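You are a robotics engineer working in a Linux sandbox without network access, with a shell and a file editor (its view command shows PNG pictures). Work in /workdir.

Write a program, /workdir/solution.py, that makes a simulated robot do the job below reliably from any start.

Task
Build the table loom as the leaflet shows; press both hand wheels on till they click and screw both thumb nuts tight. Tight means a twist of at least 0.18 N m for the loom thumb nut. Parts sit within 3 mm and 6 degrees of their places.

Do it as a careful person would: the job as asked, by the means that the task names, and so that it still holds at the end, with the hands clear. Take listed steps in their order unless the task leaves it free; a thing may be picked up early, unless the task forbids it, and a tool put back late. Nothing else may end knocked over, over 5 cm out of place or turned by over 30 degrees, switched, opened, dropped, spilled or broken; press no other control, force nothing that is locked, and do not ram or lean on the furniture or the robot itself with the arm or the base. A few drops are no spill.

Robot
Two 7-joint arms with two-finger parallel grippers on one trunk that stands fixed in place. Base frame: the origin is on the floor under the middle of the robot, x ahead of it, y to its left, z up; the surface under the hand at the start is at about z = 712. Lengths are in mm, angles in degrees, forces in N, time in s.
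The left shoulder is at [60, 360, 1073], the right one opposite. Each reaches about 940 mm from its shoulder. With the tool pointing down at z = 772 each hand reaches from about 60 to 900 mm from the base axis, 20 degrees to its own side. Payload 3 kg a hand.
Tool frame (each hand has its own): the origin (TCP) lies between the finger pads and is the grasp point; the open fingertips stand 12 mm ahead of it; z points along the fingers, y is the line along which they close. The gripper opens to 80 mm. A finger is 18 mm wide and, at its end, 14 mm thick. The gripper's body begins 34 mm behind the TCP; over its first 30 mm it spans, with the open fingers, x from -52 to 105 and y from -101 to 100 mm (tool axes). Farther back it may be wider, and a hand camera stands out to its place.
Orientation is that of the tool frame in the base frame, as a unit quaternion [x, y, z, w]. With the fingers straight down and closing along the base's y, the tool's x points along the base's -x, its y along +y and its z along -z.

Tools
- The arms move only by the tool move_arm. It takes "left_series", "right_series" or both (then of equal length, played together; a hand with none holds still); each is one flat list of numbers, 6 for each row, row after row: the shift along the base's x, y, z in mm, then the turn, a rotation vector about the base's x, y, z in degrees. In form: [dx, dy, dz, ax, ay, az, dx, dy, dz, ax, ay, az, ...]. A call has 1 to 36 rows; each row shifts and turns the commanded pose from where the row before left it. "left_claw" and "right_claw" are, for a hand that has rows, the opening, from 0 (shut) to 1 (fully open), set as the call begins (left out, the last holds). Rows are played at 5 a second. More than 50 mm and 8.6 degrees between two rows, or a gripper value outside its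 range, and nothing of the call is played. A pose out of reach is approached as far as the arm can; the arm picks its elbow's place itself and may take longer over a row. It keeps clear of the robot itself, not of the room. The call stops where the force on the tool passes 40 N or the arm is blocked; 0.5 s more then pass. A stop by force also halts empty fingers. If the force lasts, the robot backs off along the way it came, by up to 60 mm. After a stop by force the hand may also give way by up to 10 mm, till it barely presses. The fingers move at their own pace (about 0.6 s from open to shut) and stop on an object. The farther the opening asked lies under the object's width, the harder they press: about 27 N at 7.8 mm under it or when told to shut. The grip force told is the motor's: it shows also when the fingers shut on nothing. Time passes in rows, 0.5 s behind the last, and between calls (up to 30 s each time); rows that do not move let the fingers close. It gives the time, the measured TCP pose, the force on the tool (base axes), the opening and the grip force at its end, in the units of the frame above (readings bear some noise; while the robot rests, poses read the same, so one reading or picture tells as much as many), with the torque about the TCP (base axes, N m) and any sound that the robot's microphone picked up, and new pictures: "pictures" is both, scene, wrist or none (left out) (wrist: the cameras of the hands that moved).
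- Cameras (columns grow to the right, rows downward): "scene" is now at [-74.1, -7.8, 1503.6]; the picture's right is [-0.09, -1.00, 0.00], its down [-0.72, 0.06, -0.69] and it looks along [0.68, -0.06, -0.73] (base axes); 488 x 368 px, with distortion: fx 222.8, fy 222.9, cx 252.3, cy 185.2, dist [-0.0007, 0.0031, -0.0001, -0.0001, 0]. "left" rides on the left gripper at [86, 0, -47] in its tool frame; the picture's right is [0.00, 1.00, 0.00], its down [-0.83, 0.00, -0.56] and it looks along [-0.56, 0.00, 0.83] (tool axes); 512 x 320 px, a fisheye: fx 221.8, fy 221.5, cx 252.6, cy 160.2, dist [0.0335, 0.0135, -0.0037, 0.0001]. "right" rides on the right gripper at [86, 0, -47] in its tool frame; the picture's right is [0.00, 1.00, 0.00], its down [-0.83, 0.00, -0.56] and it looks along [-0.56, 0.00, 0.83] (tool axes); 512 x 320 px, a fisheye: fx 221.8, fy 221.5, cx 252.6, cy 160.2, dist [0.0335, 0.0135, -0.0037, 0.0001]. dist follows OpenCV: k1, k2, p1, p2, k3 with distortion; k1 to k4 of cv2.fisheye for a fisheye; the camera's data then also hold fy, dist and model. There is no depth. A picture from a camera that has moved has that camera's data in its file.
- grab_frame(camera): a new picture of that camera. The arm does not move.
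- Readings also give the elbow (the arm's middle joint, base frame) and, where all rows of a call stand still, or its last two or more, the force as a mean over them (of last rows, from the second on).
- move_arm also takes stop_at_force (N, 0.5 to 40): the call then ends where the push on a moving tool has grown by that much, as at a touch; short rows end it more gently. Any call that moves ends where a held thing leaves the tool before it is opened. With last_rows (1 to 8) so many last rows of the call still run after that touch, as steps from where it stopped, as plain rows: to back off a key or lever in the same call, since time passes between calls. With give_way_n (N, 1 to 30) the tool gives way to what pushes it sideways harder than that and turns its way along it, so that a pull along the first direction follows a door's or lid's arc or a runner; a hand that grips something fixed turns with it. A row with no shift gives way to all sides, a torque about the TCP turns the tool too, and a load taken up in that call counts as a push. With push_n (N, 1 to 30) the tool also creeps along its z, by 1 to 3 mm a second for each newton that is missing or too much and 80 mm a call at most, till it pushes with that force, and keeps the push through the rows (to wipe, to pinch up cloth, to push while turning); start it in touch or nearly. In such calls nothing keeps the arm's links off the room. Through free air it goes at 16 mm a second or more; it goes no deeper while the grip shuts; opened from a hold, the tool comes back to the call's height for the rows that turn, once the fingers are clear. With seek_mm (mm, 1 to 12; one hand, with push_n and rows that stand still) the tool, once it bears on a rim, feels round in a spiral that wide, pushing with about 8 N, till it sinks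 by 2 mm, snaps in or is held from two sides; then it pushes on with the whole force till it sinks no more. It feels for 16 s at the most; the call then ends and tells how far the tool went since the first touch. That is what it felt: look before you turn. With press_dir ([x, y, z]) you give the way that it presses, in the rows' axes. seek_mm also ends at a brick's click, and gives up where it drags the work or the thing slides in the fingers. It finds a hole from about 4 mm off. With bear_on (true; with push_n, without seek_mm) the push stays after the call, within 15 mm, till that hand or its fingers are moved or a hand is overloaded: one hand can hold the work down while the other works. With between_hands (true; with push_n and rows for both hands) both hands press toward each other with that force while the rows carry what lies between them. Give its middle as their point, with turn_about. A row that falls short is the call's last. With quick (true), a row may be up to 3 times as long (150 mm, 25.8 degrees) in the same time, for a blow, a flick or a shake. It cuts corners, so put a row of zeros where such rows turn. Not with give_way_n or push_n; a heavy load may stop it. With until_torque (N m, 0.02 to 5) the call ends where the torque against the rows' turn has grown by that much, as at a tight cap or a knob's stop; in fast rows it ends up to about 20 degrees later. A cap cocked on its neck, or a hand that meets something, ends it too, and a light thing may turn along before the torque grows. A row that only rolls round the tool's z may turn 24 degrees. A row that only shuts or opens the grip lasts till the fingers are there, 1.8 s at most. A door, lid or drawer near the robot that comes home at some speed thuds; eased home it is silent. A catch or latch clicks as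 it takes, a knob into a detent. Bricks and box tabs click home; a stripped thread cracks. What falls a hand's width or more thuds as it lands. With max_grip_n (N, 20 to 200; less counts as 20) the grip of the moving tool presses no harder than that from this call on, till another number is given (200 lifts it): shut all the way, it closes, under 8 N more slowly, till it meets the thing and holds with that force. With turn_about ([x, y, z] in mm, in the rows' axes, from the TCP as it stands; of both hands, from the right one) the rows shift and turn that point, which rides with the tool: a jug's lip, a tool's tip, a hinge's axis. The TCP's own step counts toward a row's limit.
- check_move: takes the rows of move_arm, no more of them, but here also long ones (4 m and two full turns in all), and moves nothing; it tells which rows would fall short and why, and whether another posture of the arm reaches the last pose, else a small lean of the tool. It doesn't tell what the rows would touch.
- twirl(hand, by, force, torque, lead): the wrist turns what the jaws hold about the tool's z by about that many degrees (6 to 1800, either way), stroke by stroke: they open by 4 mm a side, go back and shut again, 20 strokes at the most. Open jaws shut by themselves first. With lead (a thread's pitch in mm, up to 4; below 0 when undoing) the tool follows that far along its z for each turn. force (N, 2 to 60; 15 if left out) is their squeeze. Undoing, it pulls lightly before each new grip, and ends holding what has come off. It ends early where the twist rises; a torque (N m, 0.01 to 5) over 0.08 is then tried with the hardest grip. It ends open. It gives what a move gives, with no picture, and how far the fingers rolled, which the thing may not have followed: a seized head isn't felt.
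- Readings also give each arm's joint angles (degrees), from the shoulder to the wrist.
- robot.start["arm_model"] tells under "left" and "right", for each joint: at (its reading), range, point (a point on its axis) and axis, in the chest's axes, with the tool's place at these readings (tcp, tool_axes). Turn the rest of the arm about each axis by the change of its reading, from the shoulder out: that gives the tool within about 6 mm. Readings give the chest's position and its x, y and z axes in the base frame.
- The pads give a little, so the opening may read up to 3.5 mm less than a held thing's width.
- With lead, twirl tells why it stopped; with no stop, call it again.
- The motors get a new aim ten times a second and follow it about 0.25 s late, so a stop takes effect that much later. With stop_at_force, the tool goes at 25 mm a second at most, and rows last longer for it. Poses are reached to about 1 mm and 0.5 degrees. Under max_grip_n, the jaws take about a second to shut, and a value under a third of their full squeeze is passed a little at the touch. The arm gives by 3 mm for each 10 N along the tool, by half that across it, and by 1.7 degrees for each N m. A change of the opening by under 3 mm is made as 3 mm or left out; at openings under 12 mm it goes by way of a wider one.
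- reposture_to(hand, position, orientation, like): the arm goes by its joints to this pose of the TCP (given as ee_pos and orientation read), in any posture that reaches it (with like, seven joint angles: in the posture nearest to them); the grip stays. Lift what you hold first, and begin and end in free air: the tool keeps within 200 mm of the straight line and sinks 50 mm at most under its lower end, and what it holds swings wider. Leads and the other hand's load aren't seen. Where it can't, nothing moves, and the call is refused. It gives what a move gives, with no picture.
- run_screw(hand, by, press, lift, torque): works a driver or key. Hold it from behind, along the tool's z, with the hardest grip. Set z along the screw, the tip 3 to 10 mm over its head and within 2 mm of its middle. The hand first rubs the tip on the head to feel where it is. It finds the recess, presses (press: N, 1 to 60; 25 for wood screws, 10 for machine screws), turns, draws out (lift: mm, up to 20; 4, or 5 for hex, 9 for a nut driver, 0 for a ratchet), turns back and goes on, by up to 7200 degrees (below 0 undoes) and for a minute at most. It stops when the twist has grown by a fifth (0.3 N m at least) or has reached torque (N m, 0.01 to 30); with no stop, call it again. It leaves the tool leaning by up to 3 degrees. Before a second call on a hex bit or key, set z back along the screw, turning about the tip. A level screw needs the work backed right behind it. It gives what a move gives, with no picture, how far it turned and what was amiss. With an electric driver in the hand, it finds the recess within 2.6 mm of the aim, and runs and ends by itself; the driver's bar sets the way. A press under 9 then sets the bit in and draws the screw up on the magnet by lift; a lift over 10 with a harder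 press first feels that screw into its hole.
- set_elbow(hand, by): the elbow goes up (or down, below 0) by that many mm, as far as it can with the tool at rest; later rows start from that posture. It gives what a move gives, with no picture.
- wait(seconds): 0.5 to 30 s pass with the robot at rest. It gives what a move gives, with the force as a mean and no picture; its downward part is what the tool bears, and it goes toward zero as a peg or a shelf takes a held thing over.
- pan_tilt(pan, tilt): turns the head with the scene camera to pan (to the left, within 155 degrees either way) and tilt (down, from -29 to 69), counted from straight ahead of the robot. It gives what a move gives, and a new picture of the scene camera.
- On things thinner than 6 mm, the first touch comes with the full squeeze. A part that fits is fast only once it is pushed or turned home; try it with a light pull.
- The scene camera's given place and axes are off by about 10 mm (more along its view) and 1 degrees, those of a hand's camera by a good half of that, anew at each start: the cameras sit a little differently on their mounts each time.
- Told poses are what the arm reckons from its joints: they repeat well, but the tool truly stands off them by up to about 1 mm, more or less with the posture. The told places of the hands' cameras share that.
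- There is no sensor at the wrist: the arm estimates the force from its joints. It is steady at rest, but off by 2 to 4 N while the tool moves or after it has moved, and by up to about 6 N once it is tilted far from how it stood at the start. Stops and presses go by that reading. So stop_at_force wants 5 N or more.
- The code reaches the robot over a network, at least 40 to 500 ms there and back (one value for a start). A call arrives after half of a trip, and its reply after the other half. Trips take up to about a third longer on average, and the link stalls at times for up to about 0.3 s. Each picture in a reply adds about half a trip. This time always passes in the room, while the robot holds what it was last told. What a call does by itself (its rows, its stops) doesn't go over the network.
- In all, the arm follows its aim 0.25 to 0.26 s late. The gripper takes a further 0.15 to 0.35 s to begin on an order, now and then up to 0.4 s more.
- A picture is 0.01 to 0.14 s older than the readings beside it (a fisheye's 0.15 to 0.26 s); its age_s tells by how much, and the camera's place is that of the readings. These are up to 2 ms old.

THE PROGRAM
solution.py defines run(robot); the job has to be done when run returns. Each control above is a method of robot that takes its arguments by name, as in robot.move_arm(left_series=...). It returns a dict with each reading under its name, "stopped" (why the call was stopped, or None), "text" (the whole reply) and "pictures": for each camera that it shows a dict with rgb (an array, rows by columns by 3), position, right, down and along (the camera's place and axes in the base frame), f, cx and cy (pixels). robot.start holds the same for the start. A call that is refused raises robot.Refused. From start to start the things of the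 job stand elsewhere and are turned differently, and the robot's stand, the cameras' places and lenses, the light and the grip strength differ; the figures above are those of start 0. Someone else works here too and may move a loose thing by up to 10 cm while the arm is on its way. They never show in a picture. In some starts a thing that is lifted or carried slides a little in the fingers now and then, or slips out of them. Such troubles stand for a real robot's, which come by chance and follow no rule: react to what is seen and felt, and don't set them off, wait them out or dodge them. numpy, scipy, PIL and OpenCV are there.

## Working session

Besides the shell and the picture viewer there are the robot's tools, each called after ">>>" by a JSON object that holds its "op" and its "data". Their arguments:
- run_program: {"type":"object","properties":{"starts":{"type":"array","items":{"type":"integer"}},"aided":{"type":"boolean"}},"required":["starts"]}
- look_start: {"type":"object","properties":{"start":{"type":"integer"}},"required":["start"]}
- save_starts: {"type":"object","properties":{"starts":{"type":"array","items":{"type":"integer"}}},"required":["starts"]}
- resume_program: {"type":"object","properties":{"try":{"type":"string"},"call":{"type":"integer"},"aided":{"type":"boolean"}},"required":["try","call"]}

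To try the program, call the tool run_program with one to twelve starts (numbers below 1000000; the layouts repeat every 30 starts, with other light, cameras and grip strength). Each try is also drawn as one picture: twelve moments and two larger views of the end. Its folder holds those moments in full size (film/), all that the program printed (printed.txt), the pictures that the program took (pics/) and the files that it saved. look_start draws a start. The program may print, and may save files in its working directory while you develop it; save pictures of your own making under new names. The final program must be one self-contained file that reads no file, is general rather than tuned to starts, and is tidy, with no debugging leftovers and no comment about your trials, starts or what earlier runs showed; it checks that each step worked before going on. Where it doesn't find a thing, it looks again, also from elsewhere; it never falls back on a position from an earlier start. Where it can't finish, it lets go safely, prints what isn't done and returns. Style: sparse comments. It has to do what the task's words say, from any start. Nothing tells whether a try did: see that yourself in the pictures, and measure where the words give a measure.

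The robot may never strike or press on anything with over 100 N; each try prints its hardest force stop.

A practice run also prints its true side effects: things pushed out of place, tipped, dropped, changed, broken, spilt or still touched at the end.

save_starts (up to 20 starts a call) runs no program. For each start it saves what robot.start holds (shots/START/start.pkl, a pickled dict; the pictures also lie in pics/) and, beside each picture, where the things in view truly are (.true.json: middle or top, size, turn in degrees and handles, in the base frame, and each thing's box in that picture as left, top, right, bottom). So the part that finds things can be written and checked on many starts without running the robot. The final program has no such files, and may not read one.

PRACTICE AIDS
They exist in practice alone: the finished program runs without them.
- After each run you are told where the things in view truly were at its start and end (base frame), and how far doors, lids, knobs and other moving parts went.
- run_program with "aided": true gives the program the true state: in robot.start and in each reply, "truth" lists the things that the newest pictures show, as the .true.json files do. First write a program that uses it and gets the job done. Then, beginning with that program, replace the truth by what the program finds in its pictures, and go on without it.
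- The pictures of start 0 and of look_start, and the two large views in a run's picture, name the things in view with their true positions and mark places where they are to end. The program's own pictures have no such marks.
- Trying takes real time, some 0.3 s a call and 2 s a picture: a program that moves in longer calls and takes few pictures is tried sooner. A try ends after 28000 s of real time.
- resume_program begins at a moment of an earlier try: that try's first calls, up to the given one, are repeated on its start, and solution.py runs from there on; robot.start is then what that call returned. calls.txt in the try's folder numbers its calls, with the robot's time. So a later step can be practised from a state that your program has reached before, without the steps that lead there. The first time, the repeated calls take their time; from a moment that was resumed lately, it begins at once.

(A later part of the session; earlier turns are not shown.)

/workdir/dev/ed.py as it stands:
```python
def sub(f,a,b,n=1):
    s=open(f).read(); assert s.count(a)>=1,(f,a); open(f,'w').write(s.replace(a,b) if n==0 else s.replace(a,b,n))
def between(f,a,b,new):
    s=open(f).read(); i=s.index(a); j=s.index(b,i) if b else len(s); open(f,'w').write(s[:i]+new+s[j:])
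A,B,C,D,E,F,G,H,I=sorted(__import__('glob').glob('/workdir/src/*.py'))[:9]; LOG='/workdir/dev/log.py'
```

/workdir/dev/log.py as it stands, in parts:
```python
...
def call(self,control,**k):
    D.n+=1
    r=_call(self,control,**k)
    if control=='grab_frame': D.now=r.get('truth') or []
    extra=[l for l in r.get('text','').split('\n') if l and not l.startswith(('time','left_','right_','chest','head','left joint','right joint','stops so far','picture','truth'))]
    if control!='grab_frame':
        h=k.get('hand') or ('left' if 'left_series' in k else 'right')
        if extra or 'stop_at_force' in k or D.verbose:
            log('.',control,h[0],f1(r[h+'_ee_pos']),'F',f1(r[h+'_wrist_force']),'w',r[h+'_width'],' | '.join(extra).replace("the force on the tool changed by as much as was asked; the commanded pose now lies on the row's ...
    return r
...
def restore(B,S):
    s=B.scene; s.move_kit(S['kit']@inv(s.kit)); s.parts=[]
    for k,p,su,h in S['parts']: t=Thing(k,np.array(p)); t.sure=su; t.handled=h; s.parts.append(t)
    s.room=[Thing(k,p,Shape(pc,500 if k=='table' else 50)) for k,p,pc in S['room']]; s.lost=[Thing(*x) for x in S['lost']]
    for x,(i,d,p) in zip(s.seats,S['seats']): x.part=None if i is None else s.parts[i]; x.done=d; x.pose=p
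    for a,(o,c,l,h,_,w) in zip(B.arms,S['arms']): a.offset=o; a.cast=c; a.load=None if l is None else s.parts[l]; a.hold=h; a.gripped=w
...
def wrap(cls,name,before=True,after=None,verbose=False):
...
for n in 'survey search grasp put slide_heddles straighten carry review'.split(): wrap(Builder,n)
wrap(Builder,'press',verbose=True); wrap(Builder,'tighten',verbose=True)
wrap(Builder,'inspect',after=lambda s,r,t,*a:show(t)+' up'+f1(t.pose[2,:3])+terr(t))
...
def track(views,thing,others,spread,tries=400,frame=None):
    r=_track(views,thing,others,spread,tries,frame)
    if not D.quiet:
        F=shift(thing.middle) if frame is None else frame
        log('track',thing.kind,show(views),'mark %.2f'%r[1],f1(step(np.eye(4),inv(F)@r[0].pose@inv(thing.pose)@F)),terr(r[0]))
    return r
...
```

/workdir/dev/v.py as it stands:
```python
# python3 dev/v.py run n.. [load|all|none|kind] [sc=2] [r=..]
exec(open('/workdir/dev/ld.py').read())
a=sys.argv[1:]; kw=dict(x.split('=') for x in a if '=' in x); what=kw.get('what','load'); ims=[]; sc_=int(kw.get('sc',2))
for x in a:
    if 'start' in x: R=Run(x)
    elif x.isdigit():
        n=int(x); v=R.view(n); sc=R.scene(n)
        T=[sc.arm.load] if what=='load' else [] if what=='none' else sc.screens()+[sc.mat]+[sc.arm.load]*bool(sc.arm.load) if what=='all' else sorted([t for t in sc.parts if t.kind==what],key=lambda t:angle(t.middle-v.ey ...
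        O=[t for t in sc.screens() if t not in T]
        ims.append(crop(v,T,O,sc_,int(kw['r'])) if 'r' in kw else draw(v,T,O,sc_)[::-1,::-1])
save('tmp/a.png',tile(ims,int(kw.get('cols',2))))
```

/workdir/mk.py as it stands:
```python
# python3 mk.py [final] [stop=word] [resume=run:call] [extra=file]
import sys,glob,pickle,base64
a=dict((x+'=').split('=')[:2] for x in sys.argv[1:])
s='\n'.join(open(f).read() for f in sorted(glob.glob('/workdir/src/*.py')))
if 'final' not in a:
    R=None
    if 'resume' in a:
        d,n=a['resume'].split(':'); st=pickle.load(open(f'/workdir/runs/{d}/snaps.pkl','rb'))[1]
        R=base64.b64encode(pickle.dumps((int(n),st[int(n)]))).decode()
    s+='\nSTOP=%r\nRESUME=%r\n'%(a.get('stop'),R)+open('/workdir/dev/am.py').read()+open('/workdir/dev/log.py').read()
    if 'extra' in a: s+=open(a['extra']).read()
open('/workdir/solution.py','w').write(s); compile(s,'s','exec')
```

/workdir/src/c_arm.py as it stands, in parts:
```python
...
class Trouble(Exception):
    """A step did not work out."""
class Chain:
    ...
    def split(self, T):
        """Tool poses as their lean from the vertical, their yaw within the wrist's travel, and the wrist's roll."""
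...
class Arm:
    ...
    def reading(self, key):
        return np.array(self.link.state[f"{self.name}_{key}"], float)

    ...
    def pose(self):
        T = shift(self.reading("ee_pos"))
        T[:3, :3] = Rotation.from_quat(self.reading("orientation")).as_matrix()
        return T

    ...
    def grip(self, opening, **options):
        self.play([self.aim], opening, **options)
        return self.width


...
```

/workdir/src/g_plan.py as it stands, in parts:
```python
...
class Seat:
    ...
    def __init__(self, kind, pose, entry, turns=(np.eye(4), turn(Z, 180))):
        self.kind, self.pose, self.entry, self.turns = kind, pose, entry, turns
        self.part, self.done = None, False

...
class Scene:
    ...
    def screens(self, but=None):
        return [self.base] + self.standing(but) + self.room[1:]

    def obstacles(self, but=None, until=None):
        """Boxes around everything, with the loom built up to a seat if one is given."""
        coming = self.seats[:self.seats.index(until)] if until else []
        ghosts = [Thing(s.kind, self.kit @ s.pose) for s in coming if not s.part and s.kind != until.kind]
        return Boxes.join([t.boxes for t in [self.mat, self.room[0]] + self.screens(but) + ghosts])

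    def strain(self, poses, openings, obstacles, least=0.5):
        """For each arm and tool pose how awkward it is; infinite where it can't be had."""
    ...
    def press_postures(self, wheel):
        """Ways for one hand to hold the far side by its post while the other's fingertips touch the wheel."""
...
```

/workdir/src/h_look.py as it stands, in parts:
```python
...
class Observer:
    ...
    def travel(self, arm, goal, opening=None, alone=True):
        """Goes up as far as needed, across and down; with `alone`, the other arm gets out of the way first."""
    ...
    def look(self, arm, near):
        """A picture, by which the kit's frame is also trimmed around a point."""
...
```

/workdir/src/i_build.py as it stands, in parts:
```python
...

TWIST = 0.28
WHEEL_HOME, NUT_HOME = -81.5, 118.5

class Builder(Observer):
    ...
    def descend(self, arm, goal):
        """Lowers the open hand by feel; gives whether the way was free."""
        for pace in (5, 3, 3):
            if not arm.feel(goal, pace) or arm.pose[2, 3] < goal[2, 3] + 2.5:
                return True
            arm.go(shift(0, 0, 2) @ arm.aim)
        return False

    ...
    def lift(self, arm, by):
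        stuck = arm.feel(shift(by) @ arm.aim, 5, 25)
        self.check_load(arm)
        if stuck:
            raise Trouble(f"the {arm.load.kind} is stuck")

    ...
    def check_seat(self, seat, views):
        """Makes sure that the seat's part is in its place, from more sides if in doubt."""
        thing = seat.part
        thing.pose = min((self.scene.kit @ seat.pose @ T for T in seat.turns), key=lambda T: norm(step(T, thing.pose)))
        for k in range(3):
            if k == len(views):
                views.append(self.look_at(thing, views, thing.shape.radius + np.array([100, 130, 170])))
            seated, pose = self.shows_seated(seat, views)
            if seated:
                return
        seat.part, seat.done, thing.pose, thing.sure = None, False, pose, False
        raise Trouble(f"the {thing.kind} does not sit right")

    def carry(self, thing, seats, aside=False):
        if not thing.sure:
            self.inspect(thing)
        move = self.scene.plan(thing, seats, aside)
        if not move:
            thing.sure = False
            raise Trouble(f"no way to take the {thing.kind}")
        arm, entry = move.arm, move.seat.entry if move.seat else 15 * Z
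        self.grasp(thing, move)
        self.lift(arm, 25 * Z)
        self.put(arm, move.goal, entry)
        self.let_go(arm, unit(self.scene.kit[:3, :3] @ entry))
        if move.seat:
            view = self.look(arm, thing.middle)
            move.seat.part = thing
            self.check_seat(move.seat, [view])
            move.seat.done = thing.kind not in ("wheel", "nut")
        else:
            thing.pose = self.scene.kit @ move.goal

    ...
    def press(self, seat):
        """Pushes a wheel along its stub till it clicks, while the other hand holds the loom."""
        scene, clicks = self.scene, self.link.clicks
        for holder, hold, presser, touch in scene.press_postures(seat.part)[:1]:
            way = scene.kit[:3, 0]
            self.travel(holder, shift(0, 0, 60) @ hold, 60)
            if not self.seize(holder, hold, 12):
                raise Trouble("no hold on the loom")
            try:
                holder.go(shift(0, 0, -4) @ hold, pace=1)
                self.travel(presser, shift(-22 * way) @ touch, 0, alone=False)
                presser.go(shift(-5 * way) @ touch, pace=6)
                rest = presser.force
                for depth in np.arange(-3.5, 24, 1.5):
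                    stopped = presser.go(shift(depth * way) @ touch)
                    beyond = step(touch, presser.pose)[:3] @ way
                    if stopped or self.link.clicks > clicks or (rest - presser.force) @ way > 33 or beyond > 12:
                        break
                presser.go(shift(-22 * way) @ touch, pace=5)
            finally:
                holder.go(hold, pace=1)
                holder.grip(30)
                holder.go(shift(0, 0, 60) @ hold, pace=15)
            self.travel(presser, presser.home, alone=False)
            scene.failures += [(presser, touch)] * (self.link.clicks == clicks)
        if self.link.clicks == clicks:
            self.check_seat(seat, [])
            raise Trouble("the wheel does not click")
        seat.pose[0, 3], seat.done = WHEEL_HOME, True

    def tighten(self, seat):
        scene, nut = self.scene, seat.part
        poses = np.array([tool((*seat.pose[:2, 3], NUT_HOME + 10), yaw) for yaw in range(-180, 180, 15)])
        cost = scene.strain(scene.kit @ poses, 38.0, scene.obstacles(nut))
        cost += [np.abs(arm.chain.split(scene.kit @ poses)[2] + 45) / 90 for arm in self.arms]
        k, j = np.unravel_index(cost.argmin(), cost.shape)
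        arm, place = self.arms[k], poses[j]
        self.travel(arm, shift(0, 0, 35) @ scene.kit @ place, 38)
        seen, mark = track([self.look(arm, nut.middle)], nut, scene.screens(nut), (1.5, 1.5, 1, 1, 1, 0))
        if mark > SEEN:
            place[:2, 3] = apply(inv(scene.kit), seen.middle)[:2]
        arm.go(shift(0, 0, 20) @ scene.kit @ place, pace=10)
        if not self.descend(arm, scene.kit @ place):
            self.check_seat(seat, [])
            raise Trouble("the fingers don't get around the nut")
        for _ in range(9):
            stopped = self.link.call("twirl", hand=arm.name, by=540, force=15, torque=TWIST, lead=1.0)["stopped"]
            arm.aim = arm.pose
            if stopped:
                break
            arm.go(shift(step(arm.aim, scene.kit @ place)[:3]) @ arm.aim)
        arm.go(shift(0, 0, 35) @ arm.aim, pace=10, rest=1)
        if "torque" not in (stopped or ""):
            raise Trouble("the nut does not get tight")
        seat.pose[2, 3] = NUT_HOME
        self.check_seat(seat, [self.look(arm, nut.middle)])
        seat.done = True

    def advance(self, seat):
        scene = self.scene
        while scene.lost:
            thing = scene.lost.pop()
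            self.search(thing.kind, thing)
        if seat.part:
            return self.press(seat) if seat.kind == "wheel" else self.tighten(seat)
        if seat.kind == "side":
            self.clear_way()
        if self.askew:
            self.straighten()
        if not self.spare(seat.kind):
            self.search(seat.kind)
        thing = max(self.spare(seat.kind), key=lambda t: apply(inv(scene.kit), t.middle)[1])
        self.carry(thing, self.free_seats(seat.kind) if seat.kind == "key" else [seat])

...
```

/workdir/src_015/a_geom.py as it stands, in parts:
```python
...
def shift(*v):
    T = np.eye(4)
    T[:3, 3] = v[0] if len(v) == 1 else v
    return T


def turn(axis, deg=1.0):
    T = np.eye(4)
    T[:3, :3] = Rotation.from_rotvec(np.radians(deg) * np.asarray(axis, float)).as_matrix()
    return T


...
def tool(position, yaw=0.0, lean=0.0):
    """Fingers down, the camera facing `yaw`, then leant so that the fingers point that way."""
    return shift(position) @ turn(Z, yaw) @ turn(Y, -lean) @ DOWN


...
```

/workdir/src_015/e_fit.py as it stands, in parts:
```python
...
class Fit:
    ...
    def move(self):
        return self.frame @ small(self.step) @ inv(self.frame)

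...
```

```bash
cd /workdir && python3 - <<'E'
exec(open('dev/ed.py').read())
between(I,'    def tighten(','    def advance(','''    def twist(self, arm, rest):
        """Turns the nut in small steps with a firm grip; gives whether it bore the full twist."""
        start, borne = arm.aim, 0
        arm.grip(0, max_grip_n=36)
        for deg in range(3, 76, 3):
            arm.go(start @ turn(Z, deg))
            borne = borne + 1 if arm.reading("ft_torque")[2] - rest > TWIST else 0
            if borne == 2:
                break
        arm.grip(34)
        arm.go(start)
        return borne == 2

    def tighten(self, seat):
        """Runs a nut down with a light grip, stroke by stroke, and then twists it tight."""
        scene, nut = self.scene, seat.part
        poses = np.array([tool((*seat.pose[:2, 3], NUT_HOME + 10), yaw) for yaw in range(180, -180, -15)])
        cost = scene.strain(scene.kit @ poses, 38.0, scene.obstacles(nut))
        cost += [np.abs(arm.chain.split(scene.kit @ poses)[2] + 45) / 30 for arm in self.arms]
        cost = np.max([np.roll(cost, -k, 1) for k in range(STROKE // 15 + 1)], 0)
        k, j = np.unravel_index(cost.argmin(), cost.shape)
        arm, rests = self.arms[k], []
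        self.travel(arm, shift(0, 0, 30) @ scene.kit @ poses[j] @ turn(Z, STROKE / 2), 38)
        seen, mark = track([self.look(arm, nut.middle)], nut, scene.screens(nut), (1.5, 1.5, 1.5, 1, 1, 0))
        start = shift((seen.middle - nut.middle) * (1, 1, 0) * (mark > SEEN)) @ scene.kit @ poses[j]
        arm.go(shift(0, 0, 20) @ start, pace=10)
        for _ in range(24 if self.descend(arm, start) else 0):
            rests.append(arm.reading("ft_torque")[2])
            if seat.done or arm.grip(0, max_grip_n=20) < 20:
                break
            seat.fast = True
            resists = arm.go(start @ turn(Z, STROKE), until_torque=0.2)
            arm.grip(34)
            arm.go(start)
            seat.done = bool(resists) and self.twist(arm, np.mean(rests[-8:]))
        arm.grip(38, max_grip_n=200)
        arm.go(shift(0, 0, 35) @ arm.aim, pace=10, rest=1)
        seat.pose[2, 3] = NUT_HOME if seat.fast else seat.pose[2, 3]
        self.check_seat(seat, [self.look(arm, nut.middle)])
        if not seat.done:
            raise Trouble("the nut does not get tight")

''')
sub(I,'TWIST = 0.28\n','TWIST, STROKE = 0.28, 150\n')
sub(I,'''        seat.part, seat.done, thing.pose, thing.sure = None, False, pose, False
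''','''        seat.done = False
        if not seat.fast:
            seat.part, thing.pose, thing.sure = None, pose, False
''')
sub(I,'seat.pose[0, 3], seat.done = WHEEL_HOME, True','seat.pose[0, 3], seat.done, seat.fast = WHEEL_HOME, True, True')
sub(I,'''        scene, clicks = self.scene, self.link.clicks
        for holder, hold, presser, touch in scene.press_postures(seat.part)[:1]:''','''        scene, clicks = self.scene, seat.clicks
        for holder, hold, presser, touch in scene.press_postures(seat.part)[:1]:''')
sub(I,'''        self.lift(arm, 25 * Z)
        self.put(arm, move.goal, entry)''','''        self.lift(arm, 25 * Z)
        clicks = self.link.clicks
        self.put(arm, move.goal, entry)''')
sub(I,'move.seat.part = thing\n','move.seat.part, move.seat.clicks = thing, clicks\n')
sub(G,'self.part, self.done = None, False','self.part, self.done, self.fast, self.clicks = None, False, False, 0')
sub(LOG,"x.done=d; x.pose=p","x.done=d; x.pose=p; x.fast=d and x.kind in('wheel','nut')")
sub(LOG,"wrap(Builder,'tighten',verbose=True)","wrap(Builder,'tighten'); wrap(Builder,'twist',after=lambda s,r,*a:r,verbose=True)")
sub(LOG,"'w',r[h+'_width'],","'T',r[h+'_ft_torque'][2],'w',r[h+'_width'],")
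E
python3 mk.py
```

```text
(no output)
```

>>> {"op": "run_program", "data": {"starts": [10,12,14,17,0,3,4,1], "aided": true}}

```text
start 10: the program ran to its end; ended at 1239 s after 901 calls; force stops 0; side effects: loom key3 is still touched; picture: runs/020_start10/film.png
truly, at the start (base frame, mm): loom side middle [665.0, 235.0, 784.0], turned 0.0 degrees; loom side middle [665.0, 175.0, 784.0], turned 0.0 degrees; loom beam middle [727.0, -285.0, 731.0], turned -90.0 degrees; loom rod middle [735.0, -405.0, 726.0], turned -90.0 degrees; blue heddle middle [740.0, 115.0, 757.0], turned -90.0 degrees; loom beam middle [727.0, -345.0, 731.0], turned -90.0 degrees; loom rod middle [735.0, -455.0, 726.0], turned -90.0 degrees; yellow heddle middle [740.0, 60.0, 757.0], turned -90.0 degrees; bearing key middle [610.0, -33.0, 731.0], turned -52.0 degrees; bearing key middle [566.0, 62.0, 731.0], turned 93.0 degrees; bearing key middle [520.0, 146.0, 731.0], turned 6.0 degrees; bearing key middle [597.0, -151.0, 731.0], turned -71.0 degrees; loom top bar middle [543.0, -80.0, 731.0], turned 0.0 degrees; loom shuttle middle [514.0, -203.0, 726.0], turned 97.0 degrees; loom hand wheel middle [580.0, -284.0, 738.0], turned -90.0 degrees; loom thumb nut middle [614.0, -394.0, 724.0], turned 19.0 degrees
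truly, at the end (base frame, mm): loom side middle [652.0, -109.0, 789.0], turned -90.0 degrees; loom side middle [776.0, -108.0, 788.0], turned 90.0 degrees; loom beam middle [704.0, -4.0, 774.0], turned -127.0 degrees; loom rod middle [735.0, -404.0, 726.0], turned -90.0 degrees; blue heddle middle [740.0, 115.0, 757.0], turned -90.0 degrees; loom beam middle [707.0, -208.0, 762.0], turned -90.0 degrees; loom rod middle [735.0, -454.0, 726.0], turned -90.0 degrees; yellow heddle middle [740.0, 60.0, 757.0], turned -90.0 degrees; bearing key middle [775.0, -208.0, 783.0], turned 90.0 degrees; bearing key middle [689.0, -36.0, 745.0], turned -33.0 degrees; bearing key middle [653.0, -208.0, 783.0], turned 90.0 degrees; bearing key middle [422.0, 539.0, 990.0], turned -180.0 degrees; loom top bar middle [543.0, -80.0, 731.0], turned 0.0 degrees; loom shuttle middle [514.0, -203.0, 726.0], turned 97.0 degrees; loom hand wheel middle [580.0, -284.0, 738.0], turned -89.0 degrees; loom thumb nut middle [614.0, -394.0, 724.0], turned 19.0 degrees
far left key: no grip on the key
far left key: the key does not go in
far left key: the key does not go in
far left key: no grip on the key
far left key: the key does not go in
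far left key: the key does not go in
far left key: the key does not go in
far left key: the key does not go in
far left key: the key does not go in
far left key: the key does not go in
far left key: the key does not go in
far left key: the key does not go in
Not done: far left key, left wheel, right wheel, left rod, right rod, blue heddle, yellow heddle, bar, far nut, near nut, shuttle

start 12: the program ran to its end; ended at 1577 s after 851 calls; force stops 0; side effects: none; picture: runs/020_start12/film.png
truly, at the start (base frame, mm): loom side middle [665.0, 235.0, 784.0], turned 0.0 degrees; loom side middle [665.0, 175.0, 784.0], turned 0.0 degrees; loom beam middle [728.0, -284.0, 731.0], turned -90.0 degrees; loom rod middle [735.0, -404.0, 726.0], turned -90.0 degrees; blue heddle middle [740.0, 115.0, 757.0], turned -90.0 degrees; loom beam middle [728.0, -344.0, 731.0], turned -90.0 degrees; loom rod middle [735.0, -454.0, 726.0], turned -90.0 degrees; yellow heddle middle [740.0, 60.0, 757.0], turned -90.0 degrees; bearing key middle [607.0, 281.0, 725.0], turned 8.0 degrees; bearing key middle [515.0, 141.0, 731.0], turned -144.0 degrees; bearing key middle [604.0, -16.0, 731.0], turned -106.0 degrees; bearing key middle [599.0, 27.0, 731.0], turned 119.0 degrees; loom top bar middle [543.0, -80.0, 731.0], turned 0.0 degrees; loom shuttle middle [519.0, -347.0, 726.0], turned -16.0 degrees; loom hand wheel middle [580.0, -284.0, 738.0], turned -90.0 degrees; loom thumb nut middle [580.0, -228.0, 724.0], turned 131.0 degrees
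truly, at the end (base frame, mm): loom side middle [657.0, -110.0, 788.0], turned -90.0 degrees; loom side middle [776.0, -110.0, 788.0], turned 90.0 degrees; loom beam middle [710.0, -10.0, 762.0], turned -90.0 degrees; loom rod middle [718.0, -49.0, 774.0], turned -90.0 degrees; blue heddle middle [717.0, -94.0, 791.0], turned -90.0 degrees; loom beam middle [709.0, -210.0, 762.0], turned -90.0 degrees; loom rod middle [717.0, -172.0, 774.0], turned -90.0 degrees; yellow heddle middle [717.0, -126.0, 791.0], turned -90.0 degrees; bearing key middle [658.0, -10.0, 783.0], turned -90.0 degrees; bearing key middle [656.0, -210.0, 783.0], turned -91.0 degrees; bearing key middle [776.0, -11.0, 783.0], turned -90.0 degrees; bearing key middle [776.0, -210.0, 783.0], turned -90.0 degrees; loom top bar middle [717.0, -110.0, 839.0], turned -91.0 degrees; loom shuttle middle [718.0, -110.0, 847.0], turned -91.0 degrees; loom hand wheel middle [636.0, -10.0, 762.0], turned -90.0 degrees; loom thumb nut middle [776.0, -110.0, 850.0], turned 30.0 degrees
far left key: the key is not as last seen
far left key: lost the key
far left key: the right hand did not get through: out of reach
far left key: the right hand did not get through: out of reach
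far left key: lost the key
The loom is built.

start 14: the program ran to its end; ended at 941 s after 507 calls; force stops 0; side effects: none; picture: runs/020_start14/film.png
truly, at the start (base frame, mm): loom side middle [665.0, 235.0, 784.0], turned 0.0 degrees; loom side middle [665.0, 175.0, 784.0], turned 0.0 degrees; loom beam middle [727.0, -285.0, 731.0], turned -90.0 degrees; loom rod middle [735.0, -405.0, 726.0], turned -90.0 degrees; blue heddle middle [740.0, 115.0, 757.0], turned -90.0 degrees; loom beam middle [727.0, -345.0, 731.0], turned -90.0 degrees; loom rod middle [735.0, -455.0, 726.0], turned -90.0 degrees; yellow heddle middle [740.0, 60.0, 757.0], turned -90.0 degrees; bearing key middle [569.0, 57.0, 731.0], turned -156.0 degrees; bearing key middle [498.0, 57.0, 725.0], turned -28.0 degrees; bearing key middle [593.0, 285.0, 725.0], turned 88.0 degrees; bearing key middle [495.0, 129.0, 725.0], turned -84.0 degrees; loom top bar middle [543.0, -80.0, 731.0], turned 0.0 degrees; loom shuttle middle [599.0, -167.0, 726.0], turned -170.0 degrees; loom hand wheel middle [580.0, -284.0, 738.0], turned -90.0 degrees; loom thumb nut middle [516.0, -321.0, 724.0], turned -91.0 degrees
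truly, at the end (base frame, mm): loom side middle [657.0, -109.0, 788.0], turned -90.0 degrees; loom side middle [777.0, -109.0, 788.0], turned 90.0 degrees; loom beam middle [710.0, -9.0, 762.0], turned -90.0 degrees; loom rod middle [717.0, -47.0, 774.0], turned 90.0 degrees; blue heddle middle [717.0, -93.0, 791.0], turned -90.0 degrees; loom beam middle [710.0, -209.0, 762.0], turned -90.0 degrees; loom rod middle [717.0, -172.0, 774.0], turned -90.0 degrees; yellow heddle middle [716.0, -125.0, 791.0], turned -90.0 degrees; bearing key middle [776.0, -209.0, 783.0], turned -90.0 degrees; bearing key middle [776.0, -10.0, 783.0], turned -90.0 degrees; bearing key middle [657.0, -10.0, 783.0], turned 90.0 degrees; bearing key middle [657.0, -209.0, 783.0], turned -90.0 degrees; loom top bar middle [543.0, -79.0, 731.0], turned -1.0 degrees; loom shuttle middle [549.0, -212.0, 726.0], turned 60.0 degrees; loom hand wheel middle [636.0, -9.0, 762.0], turned -90.0 degrees; loom thumb nut middle [516.0, -321.0, 724.0], turned -91.0 degrees
far left key: lost the key
far left key: lost the key
far left key: lost the key
far left key: the key is not as last seen
far left key: lost the key
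bar: lost the bar

    try: r=f(self,*a,**k)
           ~^^^^^^^^^^^^^
  File "solution.py", line 1331, in search
    self.discover(kind, views[-3:])
    ~~~~~~~~~~~~~^^^^^^^^^^^^^^^^^^
  File "solution.py", line 1750, in g
    try: r=f(self,*a,**k)
           ~^^^^^^^^^^^^^
  File "solution.py", line 1317, in discover
    for _, spot in spots(kind, views, scene.kit, scene.standing())[:self.missing(kind) + 3]]
                   ~~~~~^^^^^^^^^^^^^^^^^^^^^^^^^^^^^^^^^^^^^^^^^^
  File "solution.py", line 821, in spots
    colours, height, size = SIGNS[kind]
                            ~~~~~^^^^^^
KeyError: 'bar'

start 17: the program ran to its end; ended at 889 s after 580 calls; force stops 0; side effects: none; picture: runs/020_start17/film.png
truly, at the start (base frame, mm): loom side middle [665.0, 235.0, 784.0], turned 0.0 degrees; loom side middle [665.0, 175.0, 784.0], turned 0.0 degrees; loom beam middle [727.0, -285.0, 731.0], turned -90.0 degrees; loom rod middle [735.0, -405.0, 726.0], turned -90.0 degrees; blue heddle middle [740.0, 115.0, 757.0], turned -90.0 degrees; loom beam middle [727.0, -345.0, 731.0], turned -90.0 degrees; loom rod middle [735.0, -455.0, 726.0], turned -90.0 degrees; yellow heddle middle [740.0, 60.0, 757.0], turned -90.0 degrees; bearing key middle [704.0, 284.0, 725.0], turned -134.0 degrees; bearing key middle [501.0, 175.0, 725.0], turned 29.0 degrees; bearing key middle [593.0, 30.0, 731.0], turned -10.0 degrees; bearing key middle [514.0, 133.0, 731.0], turned -101.0 degrees; loom top bar middle [543.0, -80.0, 731.0], turned 0.0 degrees; loom shuttle middle [511.0, -313.0, 726.0], turned 93.0 degrees; loom hand wheel middle [580.0, -284.0, 738.0], turned -90.0 degrees; loom thumb nut middle [582.0, -225.0, 724.0], turned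 -32.0 degrees
truly, at the end (base frame, mm): 
bar: the bar does not go in
bar: the bar does not go in
bar: the bar does not sit right
bar: no way to take the bar
bar: lost the bar

    try: r=f(self,*a,**k)
           ~^^^^^^^^^^^^^
  File "solution.py", line 1331, in search
    self.discover(kind, views[-3:])
    ~~~~~~~~~~~~~^^^^^^^^^^^^^^^^^^
  File "solution.py", line 1750, in g
    try: r=f(self,*a,**k)
           ~^^^^^^^^^^^^^
  File "solution.py", line 1317, in discover
    for _, spot in spots(kind, views, scene.kit, scene.standing())[:self.missing(kind) + 3]]
                   ~~~~~^^^^^^^^^^^^^^^^^^^^^^^^^^^^^^^^^^^^^^^^^^
  File "solution.py", line 821, in spots
    colours, height, size = SIGNS[kind]
                            ~~~~~^^^^^^
KeyError: 'bar'

start 0: the program ran to its end; ended at 764 s after 383 calls; force stops 0; side effects: none; picture: runs/020_start0/film.png
truly, at the start (base frame, mm): loom side middle [665.0, 235.0, 784.0], turned 0.0 degrees; loom side middle [665.0, 175.0, 784.0], turned 0.0 degrees; loom beam middle [727.0, -285.0, 731.0], turned -90.0 degrees; loom rod middle [735.0, -405.0, 726.0], turned -90.0 degrees; blue heddle middle [740.0, 115.0, 757.0], turned -90.0 degrees; loom beam middle [727.0, -345.0, 731.0], turned -90.0 degrees; loom rod middle [735.0, -455.0, 726.0], turned -90.0 degrees; yellow heddle middle [740.0, 60.0, 757.0], turned -90.0 degrees; bearing key middle [640.0, 97.0, 731.0], turned 103.0 degrees; bearing key middle [533.0, 31.0, 731.0], turned -11.0 degrees; bearing key middle [599.0, -38.0, 731.0], turned 64.0 degrees; bearing key middle [852.0, 13.0, 725.0], turned 146.0 degrees; loom top bar middle [543.0, -80.0, 731.0], turned 0.0 degrees; loom shuttle middle [499.0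, -250.0, 724.0], turned -40.0 degrees; loom hand wheel middle [580.0, -284.0, 738.0], turned -90.0 degrees; loom thumb nut middle [630.0, -456.0, 724.0], turned 71.0 degrees
truly, at the end (base frame, mm): loom side middle [655.0, -110.0, 788.0], turned -90.0 degrees; loom side middle [775.0, -111.0, 788.0], turned 90.0 degrees; loom beam middle [708.0, -10.0, 762.0], turned -90.0 degrees; loom rod middle [735.0, -405.0, 726.0], turned -90.0 degrees; blue heddle middle [740.0, 115.0, 757.0], turned -90.0 degrees; loom beam middle [707.0, -210.0, 762.0], turned -90.0 degrees; loom rod middle [735.0, -455.0, 726.0], turned -90.0 degrees; yellow heddle middle [740.0, 60.0, 757.0], turned -90.0 degrees; bearing key middle [560.0, -195.0, 731.0], turned 151.0 degrees; bearing key middle [655.0, -211.0, 783.0], turned -90.0 degrees; bearing key middle [599.0, -38.0, 731.0], turned 64.0 degrees; bearing key middle [852.0, 13.0, 725.0], turned 146.0 degrees; loom top bar middle [543.0, -80.0, 731.0], turned 0.0 degrees; loom shuttle middle [498.0, -250.0, 724.0], turned -40.0 degrees; loom hand wheel middle [580.0, -284.0, 738.0], turned -90.0 degrees; loom thumb nut middle [630.0, -456.0, 724.0], turned 71.0 degrees
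far left key: no way to take the key
far left key: no way to take the key
far left key: no way to take the key
far left key: no way to take the key
far left key: no way to take the key
far left key: no way to take the key
far left key: no way to take the key
far left key: no way to take the key
far left key: no way to take the key
far left key: no way to take the key
far left key: no way to take the key
far left key: no way to take the key
far left key: no way to take the key
far left key: no way to take the key
far left key: no way to take the key
Not done: far left key, near left key, far right key, left wheel, right wheel, left rod, right rod, blue heddle, yellow heddle, bar, far nut, near nut, shuttle

start 3: the program ran to its end; ended at 855 s after 432 calls; force stops 0; side effects: loom key2 on the floor; picture: runs/020_start3/film.png
truly, at the start (base frame, mm): loom side middle [665.0, 235.0, 784.0], turned 0.0 degrees; loom side middle [665.0, 175.0, 784.0], turned 0.0 degrees; loom beam middle [727.0, -285.0, 731.0], turned -90.0 degrees; loom rod middle [735.0, -405.0, 726.0], turned -90.0 degrees; blue heddle middle [740.0, 115.0, 757.0], turned -90.0 degrees; loom beam middle [727.0, -345.0, 731.0], turned -90.0 degrees; loom rod middle [735.0, -455.0, 726.0], turned -90.0 degrees; yellow heddle middle [740.0, 60.0, 757.0], turned -90.0 degrees; bearing key middle [615.0, 80.0, 731.0], turned 178.0 degrees; bearing key middle [611.0, -155.0, 731.0], turned -127.0 degrees; bearing key middle [511.0, 208.0, 731.0], turned -76.0 degrees; bearing key middle [589.0, 40.0, 731.0], turned 167.0 degrees; loom top bar middle [543.0, -80.0, 731.0], turned 0.0 degrees; loom shuttle middle [827.0, -182.0, 724.0], turned 178.0 degrees; loom hand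 wheel middle [580.0, -284.0, 738.0], turned -90.0 degrees; loom thumb nut middle [621.0, -477.0, 724.0], turned 38.0 degrees
truly, at the end (base frame, mm): loom side middle [655.0, -112.0, 788.0], turned -90.0 degrees; loom side middle [775.0, -111.0, 788.0], turned 90.0 degrees; loom beam middle [707.0, -12.0, 762.0], turned -90.0 degrees; loom rod middle [735.0, -407.0, 726.0], turned -90.0 degrees; blue heddle middle [740.0, 113.0, 757.0], turned -90.0 degrees; loom beam middle [708.0, -212.0, 762.0], turned -90.0 degrees; loom rod middle [735.0, -457.0, 726.0], turned -90.0 degrees; yellow heddle middle [740.0, 58.0, 757.0], turned -90.0 degrees; bearing key middle [775.0, -212.0, 783.0], turned -90.0 degrees; bearing key middle [654.0, -12.0, 783.0], turned 90.0 degrees; bearing key middle [491.0, 569.0, 9.0], turned 170.0 degrees; bearing key middle [655.0, -212.0, 783.0], turned -89.0 degrees; loom top bar middle [543.0, -82.0, 731.0], turned 0.0 degrees; loom shuttle middle [546.0, -437.0, 726.0], turned -150.0 degrees; loom hand wheel middle [580.0, -288.0, 738.0], turned -90.0 degrees; loom thumb nut middle [621.0, -478.0, 724.0], turned 38.0 degrees
near side: no grip on the key
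far left key: lost the key
far left key: lost the key
far left key: no grip on the key
far left key: the right hand did not get through: out of reach
far left key: no grip on the key
far left key: no grip on the key
far left key: no grip on the key
far left key: no grip on the key
far left key: no grip on the key
far left key: no grip on the key
far left key: no grip on the key
far left key: lost the key
Not done: far left key, left wheel, right wheel, left rod, right rod, blue heddle, yellow heddle, bar, far nut, near nut, shuttle

start 4: the program ran to its end; ended at 1253 s after 773 calls; force stops 0; side effects: none; picture: runs/020_start4/film.png
truly, at the start (base frame, mm): loom side middle [665.0, 135.0, 784.0], turned 0.0 degrees; loom side middle [665.0, 75.0, 784.0], turned 0.0 degrees; loom beam middle [727.0, -384.0, 731.0], turned -90.0 degrees; loom rod middle [735.0, -504.0, 726.0], turned -90.0 degrees; blue heddle middle [740.0, 15.0, 757.0], turned -90.0 degrees; loom beam middle [727.0, -444.0, 731.0], turned -90.0 degrees; loom rod middle [735.0, -554.0, 726.0], turned -90.0 degrees; yellow heddle middle [740.0, -40.0, 757.0], turned -90.0 degrees; bearing key middle [585.0, -76.0, 731.0], turned 11.0 degrees; bearing key middle [496.0, 48.0, 725.0], turned 82.0 degrees; bearing key middle [513.0, -62.0, 731.0], turned -116.0 degrees; bearing key middle [828.0, -134.0, 725.0], turned -92.0 degrees; loom top bar middle [543.0, -180.0, 731.0], turned 0.0 degrees; loom shuttle middle [546.0, -548.0, 726.0], turned 56.0 degrees; loom hand wheel middle [580.0, -384.0, 738.0], turned -90.0 degrees; loom thumb nut middle [834.0, -571.0, 718.0], turned 144.0 degrees
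truly, at the end (base frame, mm): loom side middle [658.0, -210.0, 788.0], turned -90.0 degrees; loom side middle [777.0, -210.0, 788.0], turned -90.0 degrees; loom beam middle [711.0, -111.0, 762.0], turned -90.0 degrees; loom rod middle [718.0, -149.0, 774.0], turned -90.0 degrees; blue heddle middle [718.0, -195.0, 791.0], turned 90.0 degrees; loom beam middle [711.0, -310.0, 762.0], turned -90.0 degrees; loom rod middle [718.0, -273.0, 774.0], turned -90.0 degrees; yellow heddle middle [718.0, -227.0, 791.0], turned 90.0 degrees; bearing key middle [658.0, -111.0, 783.0], turned -90.0 degrees; bearing key middle [658.0, -311.0, 783.0], turned 90.0 degrees; bearing key middle [777.0, -310.0, 783.0], turned -90.0 degrees; bearing key middle [777.0, -110.0, 783.0], turned -90.0 degrees; loom top bar middle [717.0, -211.0, 839.0], turned 90.0 degrees; loom shuttle middle [717.0, -210.0, 847.0], turned -90.0 degrees; loom hand wheel middle [637.0, -111.0, 762.0], turned -90.0 degrees; loom thumb nut middle [658.0, -210.0, 850.0], turned 134.0 degrees
near side: no grip on the key
near side: no grip on the key
The loom is built.

start 1: the program ran to its end; ended at 358 s after 198 calls; force stops 0; side effects: none; picture: runs/020_start1/film.png
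truly, at the start (base frame, mm): loom side middle [665.0, 235.0, 784.0], turned 0.0 degrees; loom side middle [665.0, 175.0, 784.0], turned 0.0 degrees; loom beam middle [727.0, -285.0, 731.0], turned -90.0 degrees; loom rod middle [735.0, -405.0, 726.0], turned -90.0 degrees; blue heddle middle [740.0, 115.0, 757.0], turned -90.0 degrees; loom beam middle [727.0, -345.0, 731.0], turned -90.0 degrees; loom rod middle [735.0, -455.0, 726.0], turned -90.0 degrees; yellow heddle middle [740.0, 60.0, 757.0], turned -90.0 degrees; bearing key middle [614.0, 306.0, 721.0], turned 4.0 degrees; bearing key middle [632.0, 206.0, 731.0], turned 1.0 degrees; bearing key middle [578.0, 67.0, 731.0], turned 150.0 degrees; bearing key middle [604.0, -132.0, 731.0], turned -47.0 degrees; loom top bar middle [543.0, -80.0, 731.0], turned 0.0 degrees; loom shuttle middle [511.0, 103.0, 726.0], turned -11.0 degrees; loom hand wheel middle [580.0, -284.0, 738.0], turned -90.0 degrees; loom thumb nut middle [544.0, -424.0, 724.0], turned 41.0 degrees
truly, at the end (base frame, mm): loom side middle [655.0, -110.0, 788.0], turned -90.0 degrees; loom side middle [775.0, -110.0, 788.0], turned 90.0 degrees; loom beam middle [708.0, -10.0, 762.0], turned -90.0 degrees; loom rod middle [735.0, -405.0, 726.0], turned -90.0 degrees; blue heddle middle [740.0, 115.0, 757.0], turned -90.0 degrees; loom beam middle [708.0, -210.0, 762.0], turned -90.0 degrees; loom rod middle [735.0, -455.0, 726.0], turned -90.0 degrees; yellow heddle middle [740.0, 60.0, 757.0], turned -90.0 degrees; bearing key middle [546.0, 179.0, 731.0], turned -60.0 degrees; bearing key middle [632.0, 206.0, 731.0], turned 1.0 degrees; bearing key middle [578.0, 67.0, 731.0], turned 150.0 degrees; bearing key middle [545.0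, -210.0, 731.0], turned 150.0 degrees; loom top bar middle [543.0, -80.0, 731.0], turned 0.0 degrees; loom shuttle middle [511.0, 103.0, 726.0], turned -11.0 degrees; loom hand wheel middle [580.0, -284.0, 738.0], turned -90.0 degrees; loom thumb nut middle [544.0, -424.0, 724.0], turned 41.0 degrees
far left key: the left hand did not get through: out of reach
far left key: the left hand did not get through: out of reach
far left key: the left hand did not get through: out of reach
far left key: the left hand did not get through: out of reach
far left key: the left hand did not get through: out of reach
far left key: the left hand did not get through: out of reach
far left key: the left hand did not get through: out of reach
far left key: the left hand did not get through: out of reach
far left key: the left hand did not get through: out of reach
far left key: the left hand did not get through: out of reach
far left key: the left hand did not get through: out of reach
far left key: the left hand did not get through: out of reach
far left key: the left hand did not get through: out of reach
far left key: the left hand did not get through: out of reach
far left key: the left hand did not get through: out of reach
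the left hand did not get through: out of reach
Not done: far left key, near left key, far right key, near right key, left wheel, right wheel, left rod, right rod, blue heddle, yellow heddle, bar, far nut, near nut, shuttle
```

```bash
cd /workdir && export OMP_NUM_THREADS=1 OPENBLAS_NUM_THREADS=1 && n=$(grep "track shuttle" runs/020_start12/log.txt | tail -1 | awk '{print $1}') && m=$(grep "track shuttle" runs/020_start4/log.txt | tail -1 | awk '{print $1}') && python3 dev/v.py 020_start12 $n 020_start4 $m what=none sc=1 cols=2; grep -h "left the\|slip" runs/020_*/log.txt | cut -c1-260 | head -5;  grep -H "misses" runs/020_*/log.txt | cut -c10-200 | head -12
```

```text
 281  543.9  . move_arm l [545.8 180.6 766.2] F [0.4 -0.9 -1.6] T -0.08 w 0.0 stopped in row 5 (left hand): the held thing left the tool; the commanded pose is now the measured one
 220  421.3   . move_arm r [573.6 39.5 835.3] F [-0.9 0.8 -0.2] T -0.14 w 0.0 stopped in row 9 (right hand): the held thing left the tool; the commanded pose is now the measured one
 503  934.5   . move_arm r [542.6 -80.4 879.6] F [-2.2 -0.7 -0.7] T -0.02 w 41.2 heard: thud | stopped in row 5 (right hand): the held thing left the tool; the commanded pose is now the measured one
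```

View /workdir/tmp/a.png

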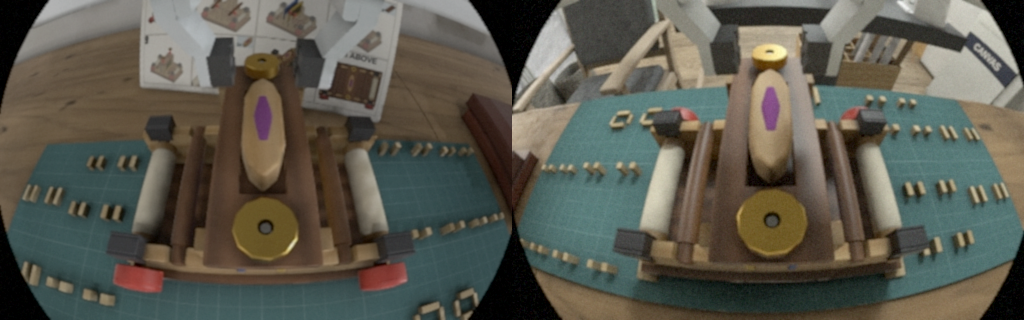

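```bash
cd /workdir && W=330 ./L 020_start1 160 172 "kit \[" | head -20; for s in 12 3; do grep -B4 "did not get through" runs/020_start$s/log.txt | cut -c1-330 | head -12; done
```

```text
160 . l [614.3 206.9 784.4] F [1.6 -0.7 -1.0] T 0.13 w 80.0 left hand out of reach, approached as far as the arm can: row 1 (row 1: joint 5, 6 at its end (1 is at the shoulder); short by 2.0 mm and 4.0 degrees)
161 . l [614.9 209.4 783.6] F [1.2 -0.1 -1.0] T 0.2 w 80.0 left hand out of reach, approached as far as the arm can: row 1 (row 1: joint 5, 6 at its end (1 is at the shoulder); short by 2.0 mm and 3.0 degrees)
161 !! TROUBLE the left hand did not get through: out of reach
161 ===== far left key cpu 35
161 carry key[-83.1 315.8 -1.0] (far left key,near left key,far right key,near right key)
161 inspect key[-83.1 315.8 -1.0]
162 . l [613.9 207.8 782.9] F [-0.6 -0.6 -1.6] T 0.21 w 80.0 left hand out of reach, approached as far as the arm can: row 2 (row 2: joint 5, 6 at its end (1 is at the shoulder); short by 4.0 mm and 7.0 degrees)
163 . l [613.8 206.6 783.3] F [-2.8 -1.2 -0.7] T 0.25 w 80.0 left hand out of reach, approached as far as the arm can: row 2 (row 2: joint 5, 6 at its end (1 is at the shoulder); short by 4.0 mm and 7.0 degrees)
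163 !! TROUBLE the left hand did not get through: out of reach
163 ===== far left key cpu 35
163 carry key[-83.1 315.8 -1.0] (far left key,near left key,far right key,near right key)
163 inspect key[-83.1 315.8 -1.0]
164 . l [610.8 207.6 782.3] F [-1.5 -1.8 -0.4] T 0.3 w 80.0 left hand out of reach, approached as far as the arm can: row 3 (row 3: joint 5, 6 at its end (1 is at the shoulder); short by 2.0 mm and 8.0 degrees)
165 . l [608.0 208.0 781.8] F [-1.0 -0.3 -0.7] T 0.32 w 80.0 left hand out of reach, approached as far as the arm can: row 3 (row 3: joint 5, 6 at its end (1 is at the shoulder); short by 2.0 mm and 8.0 degrees)
165 !! TROUBLE the left hand did not get through: out of reach
165 ===== far left key cpu 35
165 carry key[-83.1 315.8 -1.0] (far left key,near left key,far right key,near right key)
165 inspect key[-83.1 315.8 -1.0]
167 . l [598.1 196.3 791.3] F [-2.0 -0.3 -0.9] T 05 w 80.0 left hand out of reach, approached as far as the arm can: row 9 (row 9: joint 6, 7 at its end (1 is at the shoulder); short by 2.0 mm and 4.0 degrees)
168 . l [596.0 195.4 790.0] F [-2.2 0.8 -0.6] T 03 w 80.0 left hand out of reach, approached as far as the arm can: row 2 (row 2: joint 6, 7 at its end (1 is at the shoulder); short by 2.0 mm and 8.0 degrees)
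 227  444.4  . move_arm r [585.6 -463.7 761.0] F [-1.8 -0.2 -0.9] T -0.05 w 18.4 
 227  444.4  put right [-170.0 290.0 -1.0] [0.0 0.0 15.0]
 229  447.6   . move_arm r [577.7 -346.5 807.4] F [-0.7 -2.6 1.2] T 0.19 w 18.4 right hand out of reach, approached as far as the arm can: row 5 (row 5: joint 6 at its end (1 is at the shoulder); short by 12.0 mm and 3.0 degrees)
 230  448.6   . move_arm r [578.1 -338.5 809.1] F [-1.0 0.9 -2.5] T -0.06 w 18.4 right hand out of reach, approached as far as the arm can: row 1 (row 1: joint 6 at its end (1 is at the shoulder); short by 17.0 mm and 5.0 degrees)
 230  448.6   !! TROUBLE the right hand did not get through: out of reach
--
 245  476.3  . move_arm r [584.0 -464.7 761.1] F [-1.5 -1.2 -1.1] T 0.07 w 18.4 
 245  476.3  put right [-170.0 290.0 -1.0] [0.0 0.0 15.0]
 247  479.3   . move_arm r [577.0 -345.0 808.5] F [-1.4 -0.6 0.6] T 0.1 w 18.4 right hand out of reach, approached as far as the arm can: row 5 (row 5: joint 6 at its end (1 is at the shoulder); short by 3.0 mm and 1.0 degrees)
 248  480.3   . move_arm r [576.7 -335.6 809.0] F [-0.6 -1.0 1.3] T 0.12 w 18.4 right hand out of reach, approached as far as the arm can: row 1 (row 1: joint 6 at its end (1 is at the shoulder); short by 17.0 mm and 5.0 degrees)
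 248  480.3   !! TROUBLE the right hand did not get through: out of reach
 242  486.6 carry key[-104.3 -44.7 -0.9] (far left key,near left key,far right key)
 242  486.6  inspect key[-104.3 -44.7 -0.9]
 244  489.8   . move_arm r [580.1 -172.2 823.9] F [-1.2 -0.4 0.7] T 0.09 w 79.9 right hand out of reach, approached as far as the arm can: row 6 (row 6: joint 3, 7 at its end (1 is at the shoulder); short by 6.0 mm and 5.0 degrees)
 245  490.7   . move_arm r [579.5 -171.5 824.4] F [-0.7 -1.2 1.1] T 0.2 w 79.9 right hand out of reach, approached as far as the arm can: row 1 (row 1: joint 3, 7 at its end (1 is at the shoulder); short by 4.0 mm and 4.0 degrees)
 245  490.7   !! TROUBLE the right hand did not get through: out of reach
```

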